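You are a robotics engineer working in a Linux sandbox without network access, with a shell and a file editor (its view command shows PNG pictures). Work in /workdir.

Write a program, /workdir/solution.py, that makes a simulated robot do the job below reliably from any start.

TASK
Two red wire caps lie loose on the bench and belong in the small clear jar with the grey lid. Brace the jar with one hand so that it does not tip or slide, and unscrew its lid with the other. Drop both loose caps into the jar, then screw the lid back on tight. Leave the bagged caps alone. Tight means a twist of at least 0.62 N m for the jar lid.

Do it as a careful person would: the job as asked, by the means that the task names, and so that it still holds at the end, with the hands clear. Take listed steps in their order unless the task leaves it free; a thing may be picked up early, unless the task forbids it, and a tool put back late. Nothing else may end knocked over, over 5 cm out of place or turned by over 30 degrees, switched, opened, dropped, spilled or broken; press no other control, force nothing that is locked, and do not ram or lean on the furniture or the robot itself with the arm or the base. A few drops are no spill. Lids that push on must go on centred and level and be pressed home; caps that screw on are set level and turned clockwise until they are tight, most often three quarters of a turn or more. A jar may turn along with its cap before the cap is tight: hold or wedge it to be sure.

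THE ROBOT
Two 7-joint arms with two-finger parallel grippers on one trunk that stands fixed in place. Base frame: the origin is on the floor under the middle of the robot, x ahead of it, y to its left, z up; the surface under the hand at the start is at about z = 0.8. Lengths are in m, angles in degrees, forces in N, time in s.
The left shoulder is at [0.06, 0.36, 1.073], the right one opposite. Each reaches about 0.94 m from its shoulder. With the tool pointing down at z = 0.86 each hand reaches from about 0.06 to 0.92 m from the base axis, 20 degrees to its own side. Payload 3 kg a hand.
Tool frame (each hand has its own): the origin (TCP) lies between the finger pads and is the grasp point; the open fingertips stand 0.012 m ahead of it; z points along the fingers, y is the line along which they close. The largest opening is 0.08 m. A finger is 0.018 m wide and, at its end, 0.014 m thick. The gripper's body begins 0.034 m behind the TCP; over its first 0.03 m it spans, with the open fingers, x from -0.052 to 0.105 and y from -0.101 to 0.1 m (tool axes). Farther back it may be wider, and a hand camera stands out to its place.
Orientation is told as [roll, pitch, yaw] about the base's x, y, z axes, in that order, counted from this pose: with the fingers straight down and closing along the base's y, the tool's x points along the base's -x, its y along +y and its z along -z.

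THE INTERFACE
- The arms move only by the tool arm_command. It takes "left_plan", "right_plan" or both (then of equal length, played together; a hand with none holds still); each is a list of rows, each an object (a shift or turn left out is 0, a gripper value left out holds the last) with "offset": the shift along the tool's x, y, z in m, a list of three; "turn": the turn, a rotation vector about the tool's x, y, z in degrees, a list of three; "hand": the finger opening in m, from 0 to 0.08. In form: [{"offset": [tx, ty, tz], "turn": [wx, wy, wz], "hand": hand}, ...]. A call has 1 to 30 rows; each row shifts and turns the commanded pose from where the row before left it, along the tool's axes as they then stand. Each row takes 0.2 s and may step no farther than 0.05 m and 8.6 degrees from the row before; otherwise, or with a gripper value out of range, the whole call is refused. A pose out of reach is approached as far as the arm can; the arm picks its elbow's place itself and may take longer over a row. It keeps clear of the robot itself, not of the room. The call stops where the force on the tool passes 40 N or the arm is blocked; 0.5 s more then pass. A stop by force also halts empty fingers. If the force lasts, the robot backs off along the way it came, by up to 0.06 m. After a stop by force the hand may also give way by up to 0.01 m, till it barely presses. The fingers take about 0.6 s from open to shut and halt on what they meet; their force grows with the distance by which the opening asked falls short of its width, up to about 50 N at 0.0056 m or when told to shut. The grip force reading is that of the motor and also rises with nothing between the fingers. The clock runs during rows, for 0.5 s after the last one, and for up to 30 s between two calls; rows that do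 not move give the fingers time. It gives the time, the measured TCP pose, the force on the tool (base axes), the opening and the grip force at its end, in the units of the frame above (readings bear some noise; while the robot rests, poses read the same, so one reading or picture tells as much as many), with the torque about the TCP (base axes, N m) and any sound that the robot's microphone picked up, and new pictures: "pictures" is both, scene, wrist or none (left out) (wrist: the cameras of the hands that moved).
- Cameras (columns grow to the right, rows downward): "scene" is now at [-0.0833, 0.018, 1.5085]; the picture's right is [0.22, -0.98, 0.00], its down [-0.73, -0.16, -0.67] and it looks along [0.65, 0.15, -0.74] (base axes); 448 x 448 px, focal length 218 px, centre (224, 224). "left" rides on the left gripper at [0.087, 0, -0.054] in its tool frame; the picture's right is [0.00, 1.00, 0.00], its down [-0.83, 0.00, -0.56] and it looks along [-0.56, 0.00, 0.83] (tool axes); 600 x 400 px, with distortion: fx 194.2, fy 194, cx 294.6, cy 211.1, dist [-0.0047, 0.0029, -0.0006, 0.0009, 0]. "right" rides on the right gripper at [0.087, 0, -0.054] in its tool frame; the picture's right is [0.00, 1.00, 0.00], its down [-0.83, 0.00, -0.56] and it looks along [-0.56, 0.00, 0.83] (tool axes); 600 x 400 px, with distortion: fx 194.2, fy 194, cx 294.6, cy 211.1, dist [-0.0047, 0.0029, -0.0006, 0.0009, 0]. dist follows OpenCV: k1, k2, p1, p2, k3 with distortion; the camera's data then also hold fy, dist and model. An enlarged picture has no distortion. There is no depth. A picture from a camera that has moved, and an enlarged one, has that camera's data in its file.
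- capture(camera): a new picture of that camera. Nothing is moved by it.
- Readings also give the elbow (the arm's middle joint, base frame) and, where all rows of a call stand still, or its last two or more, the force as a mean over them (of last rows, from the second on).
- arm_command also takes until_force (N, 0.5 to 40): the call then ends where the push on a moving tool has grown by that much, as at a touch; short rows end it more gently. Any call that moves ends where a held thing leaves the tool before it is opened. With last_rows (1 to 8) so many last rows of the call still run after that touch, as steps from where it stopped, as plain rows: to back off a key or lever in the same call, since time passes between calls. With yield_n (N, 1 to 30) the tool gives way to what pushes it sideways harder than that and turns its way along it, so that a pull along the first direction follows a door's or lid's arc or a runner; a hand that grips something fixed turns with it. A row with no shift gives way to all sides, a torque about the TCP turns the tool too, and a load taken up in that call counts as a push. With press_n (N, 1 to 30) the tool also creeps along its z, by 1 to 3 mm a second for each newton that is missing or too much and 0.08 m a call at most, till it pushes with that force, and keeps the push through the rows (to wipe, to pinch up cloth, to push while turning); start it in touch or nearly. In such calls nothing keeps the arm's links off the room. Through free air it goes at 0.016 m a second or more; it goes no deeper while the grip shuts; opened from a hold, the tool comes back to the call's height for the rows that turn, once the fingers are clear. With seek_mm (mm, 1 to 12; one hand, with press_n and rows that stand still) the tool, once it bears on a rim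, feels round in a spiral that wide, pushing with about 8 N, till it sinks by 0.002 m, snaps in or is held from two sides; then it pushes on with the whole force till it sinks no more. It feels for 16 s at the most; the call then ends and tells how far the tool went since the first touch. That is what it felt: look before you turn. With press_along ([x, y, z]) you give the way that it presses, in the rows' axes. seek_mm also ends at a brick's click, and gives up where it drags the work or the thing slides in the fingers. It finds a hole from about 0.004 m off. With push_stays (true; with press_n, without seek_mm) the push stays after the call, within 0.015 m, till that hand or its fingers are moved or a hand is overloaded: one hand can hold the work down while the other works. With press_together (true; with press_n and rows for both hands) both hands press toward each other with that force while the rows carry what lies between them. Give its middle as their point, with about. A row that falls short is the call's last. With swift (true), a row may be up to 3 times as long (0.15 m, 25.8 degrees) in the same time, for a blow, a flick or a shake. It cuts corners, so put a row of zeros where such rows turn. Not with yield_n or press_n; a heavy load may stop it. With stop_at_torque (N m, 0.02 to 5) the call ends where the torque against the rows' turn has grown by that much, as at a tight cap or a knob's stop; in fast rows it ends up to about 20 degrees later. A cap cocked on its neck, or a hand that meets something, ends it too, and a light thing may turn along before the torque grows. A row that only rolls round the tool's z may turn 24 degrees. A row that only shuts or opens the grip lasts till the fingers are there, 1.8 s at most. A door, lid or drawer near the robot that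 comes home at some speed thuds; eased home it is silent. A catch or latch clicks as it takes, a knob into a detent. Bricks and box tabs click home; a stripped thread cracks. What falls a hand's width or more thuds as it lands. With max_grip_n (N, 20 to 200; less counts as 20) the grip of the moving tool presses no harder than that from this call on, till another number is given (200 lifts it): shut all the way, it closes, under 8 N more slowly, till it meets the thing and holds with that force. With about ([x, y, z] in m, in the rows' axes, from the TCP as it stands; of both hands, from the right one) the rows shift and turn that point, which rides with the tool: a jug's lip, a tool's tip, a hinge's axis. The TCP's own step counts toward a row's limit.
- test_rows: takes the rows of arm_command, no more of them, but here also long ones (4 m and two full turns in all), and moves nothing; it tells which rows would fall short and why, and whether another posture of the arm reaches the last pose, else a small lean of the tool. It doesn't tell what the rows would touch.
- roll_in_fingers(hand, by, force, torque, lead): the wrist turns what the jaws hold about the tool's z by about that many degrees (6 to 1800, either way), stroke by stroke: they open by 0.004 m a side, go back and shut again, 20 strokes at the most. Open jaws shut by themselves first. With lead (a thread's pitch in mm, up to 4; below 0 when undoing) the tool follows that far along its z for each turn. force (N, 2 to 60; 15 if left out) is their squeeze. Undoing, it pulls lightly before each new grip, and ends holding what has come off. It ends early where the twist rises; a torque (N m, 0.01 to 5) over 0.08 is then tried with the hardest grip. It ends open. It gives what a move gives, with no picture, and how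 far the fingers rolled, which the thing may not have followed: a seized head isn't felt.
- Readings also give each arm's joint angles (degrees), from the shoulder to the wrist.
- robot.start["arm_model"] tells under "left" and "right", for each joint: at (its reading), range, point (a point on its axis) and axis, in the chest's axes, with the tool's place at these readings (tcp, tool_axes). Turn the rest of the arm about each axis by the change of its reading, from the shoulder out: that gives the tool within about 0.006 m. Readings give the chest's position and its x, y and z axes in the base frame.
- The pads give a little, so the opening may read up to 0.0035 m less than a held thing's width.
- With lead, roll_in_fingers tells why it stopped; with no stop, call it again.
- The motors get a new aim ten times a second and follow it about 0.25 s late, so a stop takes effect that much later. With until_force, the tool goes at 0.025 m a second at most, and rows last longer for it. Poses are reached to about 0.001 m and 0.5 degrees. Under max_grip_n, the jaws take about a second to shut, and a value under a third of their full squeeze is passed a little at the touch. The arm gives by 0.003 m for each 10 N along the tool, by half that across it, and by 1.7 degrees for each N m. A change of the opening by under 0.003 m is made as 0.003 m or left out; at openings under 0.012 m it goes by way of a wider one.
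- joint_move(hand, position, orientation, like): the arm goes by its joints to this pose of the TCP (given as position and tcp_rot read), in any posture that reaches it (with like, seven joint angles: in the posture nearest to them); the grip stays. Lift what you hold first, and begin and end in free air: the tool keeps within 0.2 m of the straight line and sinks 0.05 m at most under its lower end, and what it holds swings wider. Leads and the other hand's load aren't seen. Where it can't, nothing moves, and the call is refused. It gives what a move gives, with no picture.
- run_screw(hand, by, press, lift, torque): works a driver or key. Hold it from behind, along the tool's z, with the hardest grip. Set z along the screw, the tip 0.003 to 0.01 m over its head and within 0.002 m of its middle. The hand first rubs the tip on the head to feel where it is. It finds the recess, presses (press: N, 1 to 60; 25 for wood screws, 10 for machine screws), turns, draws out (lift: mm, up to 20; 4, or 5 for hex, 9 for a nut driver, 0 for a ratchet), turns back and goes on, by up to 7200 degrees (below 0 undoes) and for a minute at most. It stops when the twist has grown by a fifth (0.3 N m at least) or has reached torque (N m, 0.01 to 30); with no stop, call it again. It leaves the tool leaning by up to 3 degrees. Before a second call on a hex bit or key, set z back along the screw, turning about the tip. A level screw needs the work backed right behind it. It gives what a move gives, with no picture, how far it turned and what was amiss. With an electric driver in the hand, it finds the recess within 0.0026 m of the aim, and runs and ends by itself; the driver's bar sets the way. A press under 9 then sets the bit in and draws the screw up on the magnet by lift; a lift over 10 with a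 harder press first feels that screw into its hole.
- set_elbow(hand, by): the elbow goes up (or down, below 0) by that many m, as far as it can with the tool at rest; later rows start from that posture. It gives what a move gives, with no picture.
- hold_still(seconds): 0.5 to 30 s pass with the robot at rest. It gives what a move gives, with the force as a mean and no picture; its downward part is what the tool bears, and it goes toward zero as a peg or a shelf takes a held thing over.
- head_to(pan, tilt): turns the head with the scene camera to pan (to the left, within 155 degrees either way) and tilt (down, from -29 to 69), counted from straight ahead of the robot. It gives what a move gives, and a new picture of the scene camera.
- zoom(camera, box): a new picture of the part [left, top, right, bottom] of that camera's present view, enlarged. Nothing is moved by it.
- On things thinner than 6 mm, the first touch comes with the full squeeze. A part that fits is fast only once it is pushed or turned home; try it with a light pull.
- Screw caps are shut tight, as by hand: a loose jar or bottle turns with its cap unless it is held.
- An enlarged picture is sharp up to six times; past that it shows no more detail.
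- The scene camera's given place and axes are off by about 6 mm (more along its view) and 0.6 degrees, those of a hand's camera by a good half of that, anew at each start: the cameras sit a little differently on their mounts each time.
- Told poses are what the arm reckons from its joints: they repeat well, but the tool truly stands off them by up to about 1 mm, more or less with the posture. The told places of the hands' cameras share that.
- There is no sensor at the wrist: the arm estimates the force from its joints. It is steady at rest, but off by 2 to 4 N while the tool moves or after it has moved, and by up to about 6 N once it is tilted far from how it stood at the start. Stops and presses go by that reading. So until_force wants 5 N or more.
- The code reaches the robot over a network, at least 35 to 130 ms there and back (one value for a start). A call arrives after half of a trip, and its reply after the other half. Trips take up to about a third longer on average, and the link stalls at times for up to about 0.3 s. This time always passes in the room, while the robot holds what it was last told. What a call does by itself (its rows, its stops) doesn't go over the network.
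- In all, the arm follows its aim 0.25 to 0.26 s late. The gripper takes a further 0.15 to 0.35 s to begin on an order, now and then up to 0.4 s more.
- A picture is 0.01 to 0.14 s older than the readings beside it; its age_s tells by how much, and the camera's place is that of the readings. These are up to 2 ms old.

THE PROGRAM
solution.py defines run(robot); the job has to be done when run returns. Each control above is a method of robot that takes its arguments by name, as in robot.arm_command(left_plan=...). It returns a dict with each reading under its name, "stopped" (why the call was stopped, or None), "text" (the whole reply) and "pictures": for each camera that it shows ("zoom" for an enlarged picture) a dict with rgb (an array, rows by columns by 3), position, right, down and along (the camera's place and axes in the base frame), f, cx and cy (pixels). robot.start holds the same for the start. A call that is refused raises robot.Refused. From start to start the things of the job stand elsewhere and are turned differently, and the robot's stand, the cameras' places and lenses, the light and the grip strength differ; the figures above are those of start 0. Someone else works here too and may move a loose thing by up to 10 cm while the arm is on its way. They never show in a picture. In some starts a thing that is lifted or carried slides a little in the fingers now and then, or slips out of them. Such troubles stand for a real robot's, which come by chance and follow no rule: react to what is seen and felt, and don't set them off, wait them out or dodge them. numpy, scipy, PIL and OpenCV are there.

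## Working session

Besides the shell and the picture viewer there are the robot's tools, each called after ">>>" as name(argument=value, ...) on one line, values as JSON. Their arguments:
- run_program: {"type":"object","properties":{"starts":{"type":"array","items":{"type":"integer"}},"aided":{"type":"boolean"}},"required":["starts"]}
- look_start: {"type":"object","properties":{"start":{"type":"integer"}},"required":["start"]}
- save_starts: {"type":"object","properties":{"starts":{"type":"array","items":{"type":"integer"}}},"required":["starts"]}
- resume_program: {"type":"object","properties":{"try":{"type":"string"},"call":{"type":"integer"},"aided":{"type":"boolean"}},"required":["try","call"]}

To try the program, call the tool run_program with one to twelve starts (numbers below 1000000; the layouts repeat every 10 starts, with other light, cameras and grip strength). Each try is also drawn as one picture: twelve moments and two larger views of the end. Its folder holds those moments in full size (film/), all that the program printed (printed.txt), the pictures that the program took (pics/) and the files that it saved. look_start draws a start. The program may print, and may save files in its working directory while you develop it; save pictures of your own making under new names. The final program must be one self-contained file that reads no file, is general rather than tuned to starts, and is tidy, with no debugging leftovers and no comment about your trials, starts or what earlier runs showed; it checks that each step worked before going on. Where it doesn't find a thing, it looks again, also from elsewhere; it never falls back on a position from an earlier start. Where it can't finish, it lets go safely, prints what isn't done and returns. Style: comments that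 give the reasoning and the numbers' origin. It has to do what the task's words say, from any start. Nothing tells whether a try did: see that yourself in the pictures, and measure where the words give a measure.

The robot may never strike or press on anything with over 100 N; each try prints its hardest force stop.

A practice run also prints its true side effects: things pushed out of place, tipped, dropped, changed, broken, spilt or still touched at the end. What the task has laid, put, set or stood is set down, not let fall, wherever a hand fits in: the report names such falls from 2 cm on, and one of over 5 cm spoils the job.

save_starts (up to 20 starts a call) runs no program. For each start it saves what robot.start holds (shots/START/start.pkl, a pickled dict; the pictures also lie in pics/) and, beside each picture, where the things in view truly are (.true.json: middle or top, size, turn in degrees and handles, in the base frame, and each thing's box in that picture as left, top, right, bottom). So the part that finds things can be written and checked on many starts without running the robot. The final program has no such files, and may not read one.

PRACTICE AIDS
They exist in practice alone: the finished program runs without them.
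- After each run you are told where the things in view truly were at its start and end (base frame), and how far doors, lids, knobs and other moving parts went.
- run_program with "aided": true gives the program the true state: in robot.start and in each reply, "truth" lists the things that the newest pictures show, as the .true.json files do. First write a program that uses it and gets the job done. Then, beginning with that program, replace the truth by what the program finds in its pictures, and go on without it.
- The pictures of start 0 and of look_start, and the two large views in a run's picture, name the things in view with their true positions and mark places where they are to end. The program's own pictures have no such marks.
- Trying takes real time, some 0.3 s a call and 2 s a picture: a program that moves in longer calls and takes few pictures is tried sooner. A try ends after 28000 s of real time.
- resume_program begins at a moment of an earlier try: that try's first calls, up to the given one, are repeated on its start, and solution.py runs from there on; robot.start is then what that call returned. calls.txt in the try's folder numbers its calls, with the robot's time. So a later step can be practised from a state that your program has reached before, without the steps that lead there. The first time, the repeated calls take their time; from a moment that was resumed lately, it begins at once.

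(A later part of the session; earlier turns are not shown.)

```bash
cd /workdir; python3 -c "
import json,glob,pickle
for i in range(20):
    seen={}
    for c in ['scene','left','right']:
        t=json.load(open(f'shots/{i}/pics/000_{c}.true.json'))
        t=t if isinstance(t,list) else t.get('things',t)
        for o in t:
            k=json.dumps({a:b for a,b in o.items() if a!='box'})
            seen.setdefault(k,[]).append(c)
    s=pickle.load(open(f'shots/{i}/start.pkl','rb'))
    print(i,s['left_position'],s['right_position'],s.get('chest position'),s.get('head pan, tilt'))
    for k,v in seen.items(): print('   ',k,v)
"
```

```text
0 [0.4787, 0.2093, 1.1139] [0.4947, -0.1961, 1.1754] [-0.0001, 0.0, 1.0728] [12.6, 48.0]
    {"name": "plastic jar", "centre": [0.663, -0.162, 0.849], "size": [0.072, 0.072, 0.098], "yaw": 78.0, "tilt": 0, "foot_top_z": [0.8, 0.898]} ['scene', 'left', 'right']
    {"name": "wire cap", "centre": [0.544, 0.478, 0.811], "size": [0.011, 0.011, 0.022], "yaw": -49.0, "tilt": 0, "foot_top_z": [0.8, 0.822]} ['scene', 'left', 'right']
    {"name": "wire cap", "centre": [0.747, 0.234, 0.811], "size": [0.011, 0.011, 0.022], "yaw": 141.0, "tilt": 0, "foot_top_z": [0.8, 0.822]} ['scene', 'left', 'right']
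    {"name": "jar lid", "centre": [0.663, -0.162, 0.894], "size": [0.072, 0.072, 0.014], "yaw": 78.0, "tilt": 0, "foot_top_z": [0.887, 0.901]} ['scene', 'left', 'right']
1 [0.5412, 0.2612, 1.159] [0.4701, -0.2484, 1.1411] [0.0001, 0.0, 1.0731] [6.9, 32.5]
    {"name": "plastic jar", "centre": [0.763, -0.117, 0.849], "size": [0.072, 0.072, 0.098], "yaw": -156.0, "tilt": 0, "foot_top_z": [0.8, 0.898]} ['scene', 'left', 'right']
    {"name": "wire cap", "centre": [0.679, 0.259, 0.811], "size": [0.011, 0.011, 0.022], "yaw": 62.0, "tilt": 0, "foot_top_z": [0.8, 0.822]} ['scene', 'left', 'right']
    {"name": "wire cap", "centre": [0.75, 0.31, 0.811], "size": [0.011, 0.011, 0.022], "yaw": 164.0, "tilt": 0, "foot_top_z": [0.8, 0.822]} ['scene', 'left', 'right']
    {"name": "jar lid", "centre": [0.763, -0.117, 0.894], "size": [0.072, 0.072, 0.014], "yaw": -156.0, "tilt": 0, "foot_top_z": [0.887, 0.901]} ['scene', 'left', 'right']
2 [0.515, 0.2414, 1.1809] [0.5329, -0.2368, 1.1157] [-0.0, 0.0, 1.073] [7.6, 35.2]
    {"name": "plastic jar", "centre": [0.857, -0.044, 0.849], "size": [0.072, 0.072, 0.098], "yaw": -34.0, "tilt": 0, "foot_top_z": [0.8, 0.898]} ['scene', 'left', 'right']
    {"name": "wire cap", "centre": [0.641, 0.358, 0.811], "size": [0.011, 0.011, 0.022], "yaw": 179.0, "tilt": 0, "foot_top_z": [0.8, 0.822]} ['scene', 'left', 'right']
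    {"name": "wire cap", "centre": [0.719, -0.038, 0.811], "size": [0.011, 0.011, 0.022], "yaw": 44.0, "tilt": 0, "foot_top_z": [0.8, 0.822]} ['scene', 'left', 'right']
    {"name": "jar lid", "centre": [0.857, -0.044, 0.894], "size": [0.072, 0.072, 0.014], "yaw": -34.0, "tilt": 0, "foot_top_z": [0.887, 0.901]} ['scene', 'left', 'right']
3 [0.5814, 0.3127, 1.2009] [0.4945, -0.1459, 1.1743] [-0.0001, 0.0001, 1.073] [9.3, 47.7]
    {"name": "plastic jar", "centre": [0.53, -0.042, 0.849], "size": [0.072, 0.072, 0.098], "yaw": -158.0, "tilt": 0, "foot_top_z": [0.8, 0.898]} ['scene', 'left', 'right']
    {"name": "wire cap", "centre": [0.613, 0.215, 0.811], "size": [0.011, 0.011, 0.022], "yaw": -125.0, "tilt": 0, "foot_top_z": [0.8, 0.822]} ['scene', 'left', 'right']
    {"name": "wire cap", "centre": [0.659, 0.3, 0.811], "size": [0.011, 0.011, 0.022], "yaw": 80.0, "tilt": 0, "foot_top_z": [0.8, 0.822]} ['scene', 'left', 'right']
    {"name": "jar lid", "centre": [0.53, -0.042, 0.894], "size": [0.072, 0.072, 0.014], "yaw": -158.0, "tilt": 0, "foot_top_z": [0.887, 0.901]} ['scene', 'left', 'right']
    {"name": "cord hank", "centre": [1.01, 0.273, 1.276], "size": [0.132, 0.076, 0.421], "yaw": 90.0, "tilt": 0, "foot_top_z": [1.065, 1.486]} ['scene', 'left', 'right']
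    {"name": "cord hank", "centre": [1.013, 0.397, 1.264], "size": [0.091, 0.072, 0.445], "yaw": 90.0, "tilt": 0, "foot_top_z": [1.041, 1.486]} ['scene', 'left', 'right']
4 [0.6178, 0.2101, 1.1798] [0.6215, -0.2939, 1.1385] [0.0001, 0.0002, 1.073] [-0.2, 41.4]
    {"name": "plastic jar", "centre": [0.465, 0.017, 0.849], "size": [0.072, 0.072, 0.098], "yaw": 93.0, "tilt": 0, "foot_top_z": [0.8, 0.898]} ['scene', 'left', 'right']
    {"name": "wire cap", "centre": [0.627, 0.116, 0.811], "size": [0.011, 0.011, 0.022], "yaw": 7.0, "tilt": 0, "foot_top_z": [0.8, 0.822]} ['scene', 'left', 'right']
    {"name": "wire cap", "centre": [0.719, 0.089, 0.811], "size": [0.011, 0.011, 0.022], "yaw": 101.0, "tilt": 0, "foot_top_z": [0.8, 0.822]} ['scene', 'left', 'right']
    {"name": "cord hank", "centre": [0.954, 0.165, 1.267], "size": [0.119, 0.073, 0.438], "yaw": 90.0, "tilt": 0, "foot_top_z": [1.048, 1.487]} ['scene', 'left', 'right']
    {"name": "cord hank", "centre": [0.96, 0.273, 1.276], "size": [0.132, 0.076, 0.421], "yaw": 90.0, "tilt": 0, "foot_top_z": [1.065, 1.486]} ['scene', 'left', 'right']
    {"name": "sleeve snip", "centre": [0.717, -0.371, 0.801], "size": [0.026, 0.004, 0.003], "yaw": 154.0, "tilt": 0, "foot_top_z": [0.8, 0.803]} ['scene', 'left', 'right']
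    {"name": "cord hank", "centre": [0.968, -0.283, 1.274], "size": [0.076, 0.074, 0.425], "yaw": 90.0, "tilt": 0, "foot_top_z": [1.062, 1.486]} ['scene', 'left', 'right']
    {"name": "jar lid", "centre": [0.465, 0.017, 0.894], "size": [0.072, 0.072, 0.014], "yaw": 93.0, "tilt": 0, "foot_top_z": [0.887, 0.901]} ['scene', 'left', 'right']
    {"name": "cord hank", "centre": [0.955, 0.055, 1.273], "size": [0.112, 0.076, 0.426], "yaw": 90.0, "tilt": 0, "foot_top_z": [1.06, 1.486]} ['scene', 'left', 'right']
    {"name": "cord hank", "centre": [0.955, -0.158, 1.28], "size": [0.102, 0.075, 0.413], "yaw": 90.0, "tilt": 0, "foot_top_z": [1.074, 1.486]} ['scene', 'left', 'right']
    {"name": "cord hank", "centre": [0.965, -0.451, 1.269], "size": [0.065, 0.06, 0.435], "yaw": 90.0, "tilt": 0, "foot_top_z": [1.052, 1.486]} ['scene', 'left', 'right']
    {"name": "cord hank", "centre": [0.963, 0.397, 1.264], "size": [0.091, 0.072, 0.445], "yaw": 90.0, "tilt": 0, "foot_top_z": [1.041, 1.486]} ['scene', 'left', 'right']
    {"name": "cord hank", "centre": [0.954, -0.051, 1.27], "size": [0.102, 0.074, 0.433], "yaw": 90.0, "tilt": 0, "foot_top_z": [1.054, 1.486]} ['scene', 'left', 'right']
    {"name": "tape roll", "centre": [0.732, -0.57, 0.81], "size": [0.064, 0.064, 0.019], "yaw": 90.0, "tilt": 0, "foot_top_z": [0.8, 0.819]} ['scene', 'left', 'right']
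    {"name": "nut tub", "centre": [0.818, -0.537, 0.824], "size": [0.12, 0.117, 0.048], "yaw": 90.0, "tilt": 0, "foot_top_z": [0.8, 0.848]} ['scene', 'left', 'right']
5 [0.5682, 0.2859, 1.1971] [0.6026, -0.2501, 1.1277] [0.0, -0.0, 1.073] [-8.9, 34.1]
    {"name": "plastic jar", "centre": [0.557, -0.05, 0.849], "size": [0.072, 0.072, 0.098], "yaw": 88.0, "tilt": 0, "foot_top_z": [0.8, 0.898]} ['scene', 'left', 'right']
    {"name": "wire cap", "centre": [0.638, 0.232, 0.811], "size": [0.011, 0.011, 0.022], "yaw": -162.0, "tilt": 0, "foot_top_z": [0.8, 0.822]} ['scene', 'left', 'right']
    {"name": "wire cap", "centre": [0.826, 0.193, 0.811], "size": [0.011, 0.011, 0.022], "yaw": -27.0, "tilt": 0, "foot_top_z": [0.8, 0.822]} ['scene', 'left', 'right']
    {"name": "jar lid", "centre": [0.557, -0.05, 0.894], "size": [0.072, 0.072, 0.014], "yaw": 88.0, "tilt": 0, "foot_top_z": [0.887, 0.901]} ['scene', 'left', 'right']
    {"name": "cord hank", "centre": [0.955, -0.208, 1.28], "size": [0.102, 0.075, 0.413], "yaw": 90.0, "tilt": 0, "foot_top_z": [1.074, 1.486]} ['scene', 'left', 'right']
    {"name": "cord hank", "centre": [0.968, -0.333, 1.274], "size": [0.076, 0.074, 0.425], "yaw": 90.0, "tilt": 0, "foot_top_z": [1.062, 1.486]} ['scene', 'left', 'right']
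    {"name": "cord hank", "centre": [0.954, -0.101, 1.27], "size": [0.102, 0.074, 0.433], "yaw": 90.0, "tilt": 0, "foot_top_z": [1.054, 1.486]} ['scene', 'left', 'right']
    {"name": "cord hank", "centre": [0.96, 0.223, 1.276], "size": [0.132, 0.076, 0.421], "yaw": 90.0, "tilt": 0, "foot_top_z": [1.065, 1.486]} ['scene', 'left', 'right']
    {"name": "cord hank", "centre": [0.963, 0.347, 1.264], "size": [0.091, 0.072, 0.445], "yaw": 90.0, "tilt": 0, "foot_top_z": [1.041, 1.486]} ['scene', 'left', 'right']
    {"name": "cord hank", "centre": [0.954, 0.115, 1.267], "size": [0.119, 0.073, 0.438], "yaw": 90.0, "tilt": 0, "foot_top_z": [1.048, 1.487]} ['scene', 'left', 'right']
    {"name": "cord hank", "centre": [0.955, 0.005, 1.273], "size": [0.112, 0.076, 0.426], "yaw": 90.0, "tilt": 0, "foot_top_z": [1.06, 1.486]} ['scene', 'left', 'right']
6 [0.6743, 0.114, 1.131] [0.4766, -0.3634, 1.1741] [-0.0, 0.0, 1.0729] [-2.4, 36.9]
    {"name": "plastic jar", "centre": [0.56, -0.21, 0.849], "size": [0.072, 0.072, 0.098], "yaw": -13.0, "tilt": 0, "foot_top_z": [0.8, 0.898]} ['scene', 'left', 'right']
    {"name": "wire cap", "centre": [0.779, 0.171, 0.811], "size": [0.011, 0.011, 0.022], "yaw": 76.0, "tilt": 0, "foot_top_z": [0.8, 0.822]} ['scene', 'left', 'right']
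    {"name": "wire cap", "centre": [0.793, -0.019, 0.811], "size": [0.011, 0.011, 0.022], "yaw": -47.0, "tilt": 0, "foot_top_z": [0.8, 0.822]} ['scene', 'left', 'right']
    {"name": "jar lid", "centre": [0.56, -0.21, 0.894], "size": [0.072, 0.072, 0.014], "yaw": -13.0, "tilt": 0, "foot_top_z": [0.887, 0.901]} ['scene', 'left', 'right']
    {"name": "cord hank", "centre": [1.004, 0.165, 1.267], "size": [0.119, 0.073, 0.438], "yaw": 90.0, "tilt": 0, "foot_top_z": [1.048, 1.487]} ['scene', 'left', 'right']
    {"name": "cord hank", "centre": [1.005, 0.055, 1.273], "size": [0.112, 0.076, 0.426], "yaw": 90.0, "tilt": 0, "foot_top_z": [1.06, 1.486]} ['scene', 'left', 'right']
    {"name": "cord hank", "centre": [1.01, 0.273, 1.276], "size": [0.132, 0.076, 0.421], "yaw": 90.0, "tilt": 0, "foot_top_z": [1.065, 1.486]} ['scene', 'left', 'right']
    {"name": "cord hank", "centre": [1.004, -0.051, 1.27], "size": [0.102, 0.074, 0.433], "yaw": 90.0, "tilt": 0, "foot_top_z": [1.054, 1.486]} ['scene', 'left', 'right']
7 [0.5487, 0.2991, 1.2059] [0.4785, -0.0791, 1.19] [-0.0, -0.0002, 1.0731] [2.5, 32.7]
    {"name": "plastic jar", "centre": [0.76, 0.103, 0.849], "size": [0.072, 0.072, 0.098], "yaw": -157.0, "tilt": 0, "foot_top_z": [0.8, 0.898]} ['scene', 'left', 'right']
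    {"name": "wire cap", "centre": [0.65, 0.321, 0.811], "size": [0.011, 0.011, 0.022], "yaw": 48.0, "tilt": 0, "foot_top_z": [0.8, 0.822]} ['scene', 'left', 'right']
    {"name": "wire cap", "centre": [0.578, 0.175, 0.811], "size": [0.011, 0.011, 0.022], "yaw": -11.0, "tilt": 0, "foot_top_z": [0.8, 0.822]} ['scene', 'left', 'right']
    {"name": "jar lid", "centre": [0.76, 0.103, 0.894], "size": [0.072, 0.072, 0.014], "yaw": -157.0, "tilt": 0, "foot_top_z": [0.887, 0.901]} ['scene', 'left', 'right']
8 [0.5108, 0.2488, 1.1948] [0.4917, -0.2106, 1.11] [0.0001, 0.0, 1.0729] [7.7, 47.8]
    {"name": "plastic jar", "centre": [0.698, 0.015, 0.849], "size": [0.072, 0.072, 0.098], "yaw": -95.0, "tilt": 0, "foot_top_z": [0.8, 0.898]} ['scene', 'left', 'right']
    {"name": "wire cap", "centre": [0.49, 0.134, 0.811], "size": [0.011, 0.011, 0.022], "yaw": -115.0, "tilt": 0, "foot_top_z": [0.8, 0.822]} ['scene', 'left', 'right']
    {"name": "wire cap", "centre": [0.654, 0.378, 0.811], "size": [0.011, 0.011, 0.022], "yaw": 61.0, "tilt": 0, "foot_top_z": [0.8, 0.822]} ['scene', 'left', 'right']
    {"name": "jar lid", "centre": [0.698, 0.015, 0.894], "size": [0.072, 0.072, 0.014], "yaw": -95.0, "tilt": 0, "foot_top_z": [0.887, 0.901]} ['scene', 'left', 'right']
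9 [0.5075, 0.1713, 1.2067] [0.5689, -0.2858, 1.1911] [-0.0001, 0.0, 1.073] [-7.5, 34.2]
    {"name": "plastic jar", "centre": [0.551, -0.059, 0.849], "size": [0.072, 0.072, 0.098], "yaw": 10.0, "tilt": 0, "foot_top_z": [0.8, 0.898]} ['scene', 'left', 'right']
    {"name": "wire cap", "centre": [0.777, 0.163, 0.811], "size": [0.011, 0.011, 0.022], "yaw": -53.0, "tilt": 0, "foot_top_z": [0.8, 0.822]} ['scene', 'left', 'right']
    {"name": "wire cap", "centre": [0.563, 0.063, 0.811], "size": [0.011, 0.011, 0.022], "yaw": 58.0, "tilt": 0, "foot_top_z": [0.8, 0.822]} ['scene', 'left', 'right']
    {"name": "jar lid", "centre": [0.551, -0.059, 0.894], "size": [0.072, 0.072, 0.014], "yaw": 10.0, "tilt": 0, "foot_top_z": [0.887, 0.901]} ['scene', 'left', 'right']
10 [0.5892, 0.2308, 1.1826] [0.6499, -0.2541, 1.1818] [-0.0001, -0.0001, 1.0731] [10.0, 34.5]
    {"name": "plastic jar", "centre": [0.663, -0.162, 0.849], "size": [0.072, 0.072, 0.098], "yaw": 78.0, "tilt": 0, "foot_top_z": [0.8, 0.898]} ['scene', 'left', 'right']
    {"name": "wire cap", "centre": [0.544, 0.478, 0.811], "size": [0.011, 0.011, 0.022], "yaw": -49.0, "tilt": 0, "foot_top_z": [0.8, 0.822]} ['scene', 'left', 'right']
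    {"name": "wire cap", "centre": [0.747, 0.234, 0.811], "size": [0.011, 0.011, 0.022], "yaw": 141.0, "tilt": 0, "foot_top_z": [0.8, 0.822]} ['scene', 'left', 'right']
    {"name": "jar lid", "centre": [0.663, -0.162, 0.894], "size": [0.072, 0.072, 0.014], "yaw": 78.0, "tilt": 0, "foot_top_z": [0.887, 0.901]} ['scene', 'left', 'right']
    {"name": "cord hank", "centre": [1.018, -0.233, 1.274], "size": [0.076, 0.074, 0.425], "yaw": 90.0, "tilt": 0, "foot_top_z": [1.062, 1.486]} ['scene', 'left', 'right']
    {"name": "cord hank", "centre": [1.005, -0.108, 1.28], "size": [0.102, 0.075, 0.413], "yaw": 90.0, "tilt": 0, "foot_top_z": [1.074, 1.486]} ['scene', 'left', 'right']
    {"name": "cord hank", "centre": [1.015, -0.401, 1.269], "size": [0.065, 0.06, 0.435], "yaw": 90.0, "tilt": 0, "foot_top_z": [1.052, 1.486]} ['scene', 'left', 'right']
    {"name": "cord hank", "centre": [1.004, 0.215, 1.267], "size": [0.119, 0.073, 0.438], "yaw": 90.0, "tilt": 0, "foot_top_z": [1.048, 1.487]} ['scene', 'left', 'right']
    {"name": "cord hank", "centre": [1.01, 0.323, 1.276], "size": [0.132, 0.076, 0.421], "yaw": 90.0, "tilt": 0, "foot_top_z": [1.065, 1.486]} ['scene', 'left', 'right']
    {"name": "cord hank", "centre": [1.004, -0.001, 1.27], "size": [0.102, 0.074, 0.433], "yaw": 90.0, "tilt": 0, "foot_top_z": [1.054, 1.486]} ['scene', 'left', 'right']
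    {"name": "cord hank", "centre": [1.005, 0.105, 1.273], "size": [0.112, 0.076, 0.426], "yaw": 90.0, "tilt": 0, "foot_top_z": [1.06, 1.486]} ['scene', 'left', 'right']
11 [0.6399, 0.2395, 1.1986] [0.5318, -0.2588, 1.1719] [-0.0001, 0.0001, 1.0729] [1.8, 27.7]
    {"name": "plastic jar", "centre": [0.763, -0.117, 0.849], "size": [0.072, 0.072, 0.098], "yaw": -156.0, "tilt": 0, "foot_top_z": [0.8, 0.898]} ['scene', 'left', 'right']
    {"name": "wire cap", "centre": [0.679, 0.259, 0.811], "size": [0.011, 0.011, 0.022], "yaw": 62.0, "tilt": 0, "foot_top_z": [0.8, 0.822]} ['scene', 'left', 'right']
    {"name": "wire cap", "centre": [0.75, 0.31, 0.811], "size": [0.011, 0.011, 0.022], "yaw": 164.0, "tilt": 0, "foot_top_z": [0.8, 0.822]} ['scene', 'left', 'right']
    {"name": "cord hank", "centre": [1.01, 0.223, 1.276], "size": [0.132, 0.076, 0.421], "yaw": 90.0, "tilt": 0, "foot_top_z": [1.065, 1.486]} ['scene', 'left', 'right']
    {"name": "jar lid", "centre": [0.763, -0.117, 0.894], "size": [0.072, 0.072, 0.014], "yaw": -156.0, "tilt": 0, "foot_top_z": [0.887, 0.901]} ['scene', 'left', 'right']
    {"name": "cord hank", "centre": [1.004, 0.115, 1.267], "size": [0.119, 0.073, 0.438], "yaw": 90.0, "tilt": 0, "foot_top_z": [1.048, 1.487]} ['scene', 'left', 'right']
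    {"name": "cord hank", "centre": [1.013, 0.347, 1.264], "size": [0.091, 0.072, 0.445], "yaw": 90.0, "tilt": 0, "foot_top_z": [1.041, 1.486]} ['scene', 'left', 'right']
    {"name": "cord hank", "centre": [1.005, 0.005, 1.273], "size": [0.112, 0.076, 0.426], "yaw": 90.0, "tilt": 0, "foot_top_z": [1.06, 1.486]} ['scene', 'left', 'right']
12 [0.5842, 0.1859, 1.1364] [0.5858, -0.3117, 1.1709] [0.0001, 0.0, 1.0731] [4.2, 42.8]
    {"name": "plastic jar", "centre": [0.857, -0.044, 0.849], "size": [0.072, 0.072, 0.098], "yaw": -34.0, "tilt": 0, "foot_top_z": [0.8, 0.898]} ['scene', 'left', 'right']
    {"name": "wire cap", "centre": [0.641, 0.358, 0.811], "size": [0.011, 0.011, 0.022], "yaw": 179.0, "tilt": 0, "foot_top_z": [0.8, 0.822]} ['scene', 'left', 'right']
    {"name": "wire cap", "centre": [0.719, -0.038, 0.811], "size": [0.011, 0.011, 0.022], "yaw": 44.0, "tilt": 0, "foot_top_z": [0.8, 0.822]} ['scene', 'left', 'right']
    {"name": "jar lid", "centre": [0.857, -0.044, 0.894], "size": [0.072, 0.072, 0.014], "yaw": -34.0, "tilt": 0, "foot_top_z": [0.887, 0.901]} ['scene', 'left', 'right']
    {"name": "cord hank", "centre": [1.004, 0.165, 1.267], "size": [0.119, 0.073, 0.438], "yaw": 90.0, "tilt": 0, "foot_top_z": [1.048, 1.487]} ['scene', 'left', 'right']
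    {"name": "cord hank", "centre": [1.017, -0.284, 1.274], "size": [0.076, 0.074, 0.425], "yaw": 90.0, "tilt": 0, "foot_top_z": [1.062, 1.486]} ['scene', 'left', 'right']
13 [0.5642, 0.3341, 1.1127] [0.6203, -0.191, 1.1662] [-0.0001, -0.0001, 1.0731] [7.4, 43.4]
    {"name": "plastic jar", "centre": [0.53, -0.042, 0.849], "size": [0.072, 0.072, 0.098], "yaw": -158.0, "tilt": 0, "foot_top_z": [0.8, 0.898]} ['scene', 'left', 'right']
    {"name": "wire cap", "centre": [0.613, 0.215, 0.811], "size": [0.011, 0.011, 0.022], "yaw": -125.0, "tilt": 0, "foot_top_z": [0.8, 0.822]} ['scene', 'left', 'right']
    {"name": "wire cap", "centre": [0.659, 0.3, 0.811], "size": [0.011, 0.011, 0.022], "yaw": 80.0, "tilt": 0, "foot_top_z": [0.8, 0.822]} ['scene', 'left', 'right']
    {"name": "jar lid", "centre": [0.53, -0.042, 0.894], "size": [0.072, 0.072, 0.014], "yaw": -158.0, "tilt": 0, "foot_top_z": [0.887, 0.901]} ['scene', 'left', 'right']
    {"name": "cord hank", "centre": [1.005, -0.158, 1.28], "size": [0.102, 0.075, 0.413], "yaw": 90.0, "tilt": 0, "foot_top_z": [1.074, 1.486]} ['scene', 'left', 'right']
    {"name": "cord hank", "centre": [1.004, -0.051, 1.27], "size": [0.102, 0.074, 0.433], "yaw": 90.0, "tilt": 0, "foot_top_z": [1.054, 1.486]} ['scene', 'left', 'right']
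    {"name": "cord hank", "centre": [1.018, -0.283, 1.274], "size": [0.076, 0.074, 0.425], "yaw": 90.0, "tilt": 0, "foot_top_z": [1.062, 1.486]} ['scene', 'left', 'right']
14 [0.6326, 0.2718, 1.1193] [0.5741, -0.2008, 1.1774] [-0.0001, 0.0001, 1.0728] [-0.4, 41.1]
    {"name": "plastic jar", "centre": [0.465, 0.017, 0.849], "size": [0.072, 0.072, 0.098], "yaw": 93.0, "tilt": 0, "foot_top_z": [0.8, 0.898]} ['scene', 'left', 'right']
    {"name": "wire cap", "centre": [0.627, 0.116, 0.811], "size": [0.011, 0.011, 0.022], "yaw": 7.0, "tilt": 0, "foot_top_z": [0.8, 0.822]} ['scene', 'left', 'right']
    {"name": "wire cap", "centre": [0.719, 0.089, 0.811], "size": [0.011, 0.011, 0.022], "yaw": 100.0, "tilt": 0, "foot_top_z": [0.8, 0.822]} ['scene', 'left', 'right']
    {"name": "cord hank", "centre": [0.96, 0.273, 1.276], "size": [0.132, 0.076, 0.421], "yaw": 90.0, "tilt": 0, "foot_top_z": [1.065, 1.486]} ['scene', 'left', 'right']
    {"name": "cord hank", "centre": [0.954, 0.165, 1.267], "size": [0.119, 0.073, 0.438], "yaw": 90.0, "tilt": 0, "foot_top_z": [1.048, 1.487]} ['scene', 'left', 'right']
    {"name": "cord hank", "centre": [0.963, 0.396, 1.264], "size": [0.091, 0.072, 0.445], "yaw": 90.0, "tilt": 0, "foot_top_z": [1.041, 1.486]} ['scene', 'left', 'right']
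    {"name": "jar lid", "centre": [0.465, 0.017, 0.894], "size": [0.072, 0.072, 0.014], "yaw": 93.0, "tilt": 0, "foot_top_z": [0.887, 0.901]} ['scene', 'left', 'right']
    {"name": "cord hank", "centre": [0.955, -0.159, 1.28], "size": [0.102, 0.075, 0.413], "yaw": 90.0, "tilt": 0, "foot_top_z": [1.074, 1.486]} ['scene', 'left', 'right']
    {"name": "cord hank", "centre": [0.967, -0.284, 1.274], "size": [0.076, 0.074, 0.425], "yaw": 90.0, "tilt": 0, "foot_top_z": [1.062, 1.486]} ['scene', 'left', 'right']
    {"name": "cord hank", "centre": [0.955, 0.055, 1.273], "size": [0.112, 0.076, 0.426], "yaw": 90.0, "tilt": 0, "foot_top_z": [1.06, 1.486]} ['scene', 'left', 'right']
    {"name": "cord hank", "centre": [0.954, -0.051, 1.27], "size": [0.102, 0.074, 0.433], "yaw": 90.0, "tilt": 0, "foot_top_z": [1.054, 1.486]} ['scene', 'left', 'right']
    {"name": "sleeve snip", "centre": [0.717, -0.371, 0.801], "size": [0.026, 0.004, 0.003], "yaw": 154.0, "tilt": 0, "foot_top_z": [0.8, 0.803]} ['scene', 'left', 'right']
    {"name": "pump cord", "centre": [1.072, 0.264, 1.027], "corners": [[0.965, 0.221, 1.07], [1.19, 0.203, 1.074], [1.199, 0.215, 1.05], [1.0, 0.312, 0.992]], "top_z": 1.074} ['scene', 'left', 'right']
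    {"name": "cord hank", "centre": [0.969, 0.55, 1.259], "size": [0.105, 0.079, 0.455], "yaw": 90.0, "tilt": 0, "foot_top_z": [1.031, 1.486]} ['scene', 'left', 'right']
15 [0.5806, 0.2728, 1.1469] [0.6274, -0.2729, 1.1235] [-0.0, -0.0002, 1.0729] [0.5, 48.3]
    {"name": "plastic jar", "centre": [0.557, -0.05, 0.849], "size": [0.072, 0.072, 0.098], "yaw": 88.0, "tilt": 0, "foot_top_z": [0.8, 0.898]} ['scene', 'left', 'right']
    {"name": "wire cap", "centre": [0.638, 0.232, 0.811], "size": [0.011, 0.011, 0.022], "yaw": -162.0, "tilt": 0, "foot_top_z": [0.8, 0.822]} ['scene', 'left', 'right']
    {"name": "wire cap", "centre": [0.826, 0.193, 0.811], "size": [0.011, 0.011, 0.022], "yaw": -27.0, "tilt": 0, "foot_top_z": [0.8, 0.822]} ['scene', 'left', 'right']
    {"name": "jar lid", "centre": [0.557, -0.05, 0.894], "size": [0.072, 0.072, 0.014], "yaw": 88.0, "tilt": 0, "foot_top_z": [0.887, 0.901]} ['scene', 'left', 'right']
    {"name": "sleeve snip", "centre": [0.717, -0.421, 0.801], "size": [0.026, 0.004, 0.003], "yaw": 154.0, "tilt": 0, "foot_top_z": [0.8, 0.803]} ['scene', 'left', 'right']
    {"name": "cord hank", "centre": [0.955, -0.208, 1.28], "size": [0.102, 0.075, 0.413], "yaw": 90.0, "tilt": 0, "foot_top_z": [1.074, 1.486]} ['scene', 'left', 'right']
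    {"name": "cord hank", "centre": [0.968, -0.333, 1.274], "size": [0.076, 0.074, 0.425], "yaw": 90.0, "tilt": 0, "foot_top_z": [1.062, 1.486]} ['scene', 'left', 'right']
    {"name": "cord hank", "centre": [0.954, -0.101, 1.27], "size": [0.102, 0.074, 0.433], "yaw": 90.0, "tilt": 0, "foot_top_z": [1.054, 1.486]} ['scene', 'left', 'right']
    {"name": "cord hank", "centre": [0.96, 0.223, 1.276], "size": [0.132, 0.076, 0.421], "yaw": 90.0, "tilt": 0, "foot_top_z": [1.065, 1.486]} ['scene', 'left', 'right']
    {"name": "cord hank", "centre": [0.963, 0.347, 1.264], "size": [0.091, 0.072, 0.445], "yaw": 90.0, "tilt": 0, "foot_top_z": [1.041, 1.486]} ['scene', 'left', 'right']
    {"name": "cord hank", "centre": [0.954, 0.115, 1.267], "size": [0.119, 0.073, 0.438], "yaw": 90.0, "tilt": 0, "foot_top_z": [1.048, 1.487]} ['scene', 'left', 'right']
    {"name": "cord hank", "centre": [0.965, -0.501, 1.269], "size": [0.065, 0.06, 0.435], "yaw": 90.0, "tilt": 0, "foot_top_z": [1.052, 1.486]} ['scene', 'left', 'right']
    {"name": "cord hank", "centre": [0.955, 0.005, 1.273], "size": [0.112, 0.076, 0.426], "yaw": 90.0, "tilt": 0, "foot_top_z": [1.06, 1.486]} ['scene', 'left', 'right']
    {"name": "pump cord", "centre": [1.051, -0.287, 0.987], "corners": [[0.955, -0.222, 1.039], [1.189, -0.364, 1.077], [1.201, -0.361, 1.05], [0.956, -0.201, 1.014]], "top_z": 1.08} ['scene', 'left', 'right']
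16 [0.6206, 0.1529, 1.1785] [0.5382, -0.4095, 1.2126] [-0.0001, -0.0001, 1.073] [-13.7, 35.8]
    {"name": "plastic jar", "centre": [0.56, -0.21, 0.849], "size": [0.072, 0.072, 0.098], "yaw": -13.0, "tilt": 0, "foot_top_z": [0.8, 0.898]} ['scene', 'left', 'right']
    {"name": "wire cap", "centre": [0.779, 0.171, 0.811], "size": [0.011, 0.011, 0.022], "yaw": 76.0, "tilt": 0, "foot_top_z": [0.8, 0.822]} ['scene', 'left', 'right']
    {"name": "wire cap", "centre": [0.793, -0.019, 0.811], "size": [0.011, 0.011, 0.022], "yaw": -47.0, "tilt": 0, "foot_top_z": [0.8, 0.822]} ['scene', 'left', 'right']
    {"name": "jar lid", "centre": [0.56, -0.21, 0.894], "size": [0.072, 0.072, 0.014], "yaw": -13.0, "tilt": 0, "foot_top_z": [0.887, 0.901]} ['scene', 'left', 'right']
    {"name": "cord hank", "centre": [1.004, 0.165, 1.267], "size": [0.119, 0.073, 0.438], "yaw": 90.0, "tilt": 0, "foot_top_z": [1.048, 1.487]} ['scene', 'left', 'right']
    {"name": "cord hank", "centre": [1.005, 0.055, 1.273], "size": [0.112, 0.076, 0.426], "yaw": 90.0, "tilt": 0, "foot_top_z": [1.06, 1.486]} ['scene', 'left', 'right']
    {"name": "cord hank", "centre": [1.01, 0.273, 1.276], "size": [0.132, 0.076, 0.421], "yaw": 90.0, "tilt": 0, "foot_top_z": [1.065, 1.486]} ['scene', 'left', 'right']
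    {"name": "cord hank", "centre": [1.004, -0.051, 1.27], "size": [0.102, 0.074, 0.433], "yaw": 90.0, "tilt": 0, "foot_top_z": [1.054, 1.486]} ['scene', 'left', 'right']
17 [0.5488, 0.2655, 1.1663] [0.5166, -0.1347, 1.1712] [0.0, 0.0, 1.0731] [-5.0, 50.2]
    {"name": "plastic jar", "centre": [0.76, 0.103, 0.849], "size": [0.072, 0.072, 0.098], "yaw": -157.0, "tilt": 0, "foot_top_z": [0.8, 0.898]} ['scene', 'left', 'right']
    {"name": "wire cap", "centre": [0.65, 0.321, 0.811], "size": [0.011, 0.011, 0.022], "yaw": 48.0, "tilt": 0, "foot_top_z": [0.8, 0.822]} ['scene', 'left', 'right']
    {"name": "wire cap", "centre": [0.578, 0.175, 0.811], "size": [0.011, 0.011, 0.022], "yaw": -11.0, "tilt": 0, "foot_top_z": [0.8, 0.822]} ['scene', 'left', 'right']
    {"name": "jar lid", "centre": [0.76, 0.103, 0.894], "size": [0.072, 0.072, 0.014], "yaw": -157.0, "tilt": 0, "foot_top_z": [0.887, 0.901]} ['scene', 'left', 'right']
18 [0.4976, 0.2381, 1.1887] [0.6733, -0.1776, 1.1371] [-0.0001, -0.0, 1.0728] [1.5, 40.8]
    {"name": "plastic jar", "centre": [0.698, 0.015, 0.849], "size": [0.072, 0.072, 0.098], "yaw": -95.0, "tilt": 0, "foot_top_z": [0.8, 0.898]} ['scene', 'left', 'right']
    {"name": "wire cap", "centre": [0.49, 0.134, 0.811], "size": [0.011, 0.011, 0.022], "yaw": -115.0, "tilt": 0, "foot_top_z": [0.8, 0.822]} ['scene', 'left', 'right']
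    {"name": "wire cap", "centre": [0.654, 0.378, 0.811], "size": [0.011, 0.011, 0.022], "yaw": 61.0, "tilt": 0, "foot_top_z": [0.8, 0.822]} ['scene', 'left', 'right']
    {"name": "jar lid", "centre": [0.698, 0.015, 0.894], "size": [0.072, 0.072, 0.014], "yaw": -95.0, "tilt": 0, "foot_top_z": [0.887, 0.901]} ['scene', 'left', 'right']
    {"name": "cord hank", "centre": [1.004, -0.101, 1.27], "size": [0.102, 0.074, 0.433], "yaw": 90.0, "tilt": 0, "foot_top_z": [1.054, 1.486]} ['scene', 'left', 'right']
    {"name": "cord hank", "centre": [1.005, -0.208, 1.28], "size": [0.102, 0.075, 0.413], "yaw": 90.0, "tilt": 0, "foot_top_z": [1.074, 1.486]} ['scene', 'left', 'right']
    {"name": "cord hank", "centre": [1.005, 0.005, 1.273], "size": [0.112, 0.076, 0.426], "yaw": 90.0, "tilt": 0, "foot_top_z": [1.06, 1.486]} ['scene', 'left', 'right']
    {"name": "cord hank", "centre": [1.018, -0.333, 1.274], "size": [0.076, 0.074, 0.425], "yaw": 90.0, "tilt": 0, "foot_top_z": [1.062, 1.486]} ['scene', 'left', 'right']
    {"name": "pump cord", "centre": [1.09, -0.159, 0.968], "corners": [[0.972, -0.138, 0.901], [1.253, -0.235, 1.05], [1.253, -0.235, 1.05], [0.973, -0.135, 0.917]], "top_z": 1.078} ['scene', 'left', 'right']
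19 [0.6518, 0.2418, 1.194] [0.5425, -0.2607, 1.1748] [0.0, -0.0, 1.073] [-16.7, 46.9]
    {"name": "plastic jar", "centre": [0.551, -0.059, 0.849], "size": [0.072, 0.072, 0.098], "yaw": 10.0, "tilt": 0, "foot_top_z": [0.8, 0.898]} ['scene', 'left', 'right']
    {"name": "wire cap", "centre": [0.777, 0.163, 0.811], "size": [0.011, 0.011, 0.022], "yaw": -53.0, "tilt": 0, "foot_top_z": [0.8, 0.822]} ['scene', 'left', 'right']
    {"name": "wire cap", "centre": [0.563, 0.063, 0.811], "size": [0.011, 0.011, 0.022], "yaw": 58.0, "tilt": 0, "foot_top_z": [0.8, 0.822]} ['scene', 'left', 'right']
    {"name": "jar lid", "centre": [0.551, -0.059, 0.894], "size": [0.072, 0.072, 0.014], "yaw": 10.0, "tilt": 0, "foot_top_z": [0.887, 0.901]} ['scene', 'left', 'right']
    {"name": "cord hank", "centre": [1.01, 0.223, 1.276], "size": [0.132, 0.076, 0.421], "yaw": 90.0, "tilt": 0, "foot_top_z": [1.065, 1.486]} ['scene', 'left', 'right']
    {"name": "cord hank", "centre": [1.013, 0.347, 1.264], "size": [0.091, 0.072, 0.445], "yaw": 90.0, "tilt": 0, "foot_top_z": [1.041, 1.486]} ['scene', 'left', 'right']
    {"name": "cord hank", "centre": [1.004, 0.115, 1.267], "size": [0.119, 0.073, 0.438], "yaw": 90.0, "tilt": 0, "foot_top_z": [1.048, 1.487]} ['scene', 'left', 'right']
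    {"name": "cord hank", "centre": [1.005, 0.005, 1.273], "size": [0.112, 0.076, 0.426], "yaw": 90.0, "tilt": 0, "foot_top_z": [1.06, 1.486]} ['scene', 'left', 'right']
```

```bash
cd /workdir; mkdir -p dev; cat > dev/montage.py <<'E'
import sys,pickle,numpy as np,cv2
def load(i): return pickle.load(open(f'/workdir/shots/{i}/start.pkl','rb'))
if __name__=='__main__':
    cam=sys.argv[1]; ids=[int(a) for a in sys.argv[3:]]; nc=3
    ims=[load(i)['pictures'][cam]['rgb'][...,::-1].copy() for i in ids]
    for i,im in zip(ids,ims): cv2.putText(im,str(i),(5,25),0,0.8,(0,255,255),2)
    while len(ims)%nc: ims.append(ims[0]*0)
    cv2.imwrite(sys.argv[2],np.vstack([np.hstack(ims[k:k+nc]) for k in range(0,len(ims),nc)]))
E
python3 dev/montage.py left dev/m_left.png 1 2 3 4 5 6 7 8 9; python3 dev/montage.py right dev/m_right.png 1 2 3 4 5 6 7 8 9; python3 dev/montage.py scene dev/m_scene.png 1 2 3 4 5 6 7 8 9
```

```text
(no output)
```

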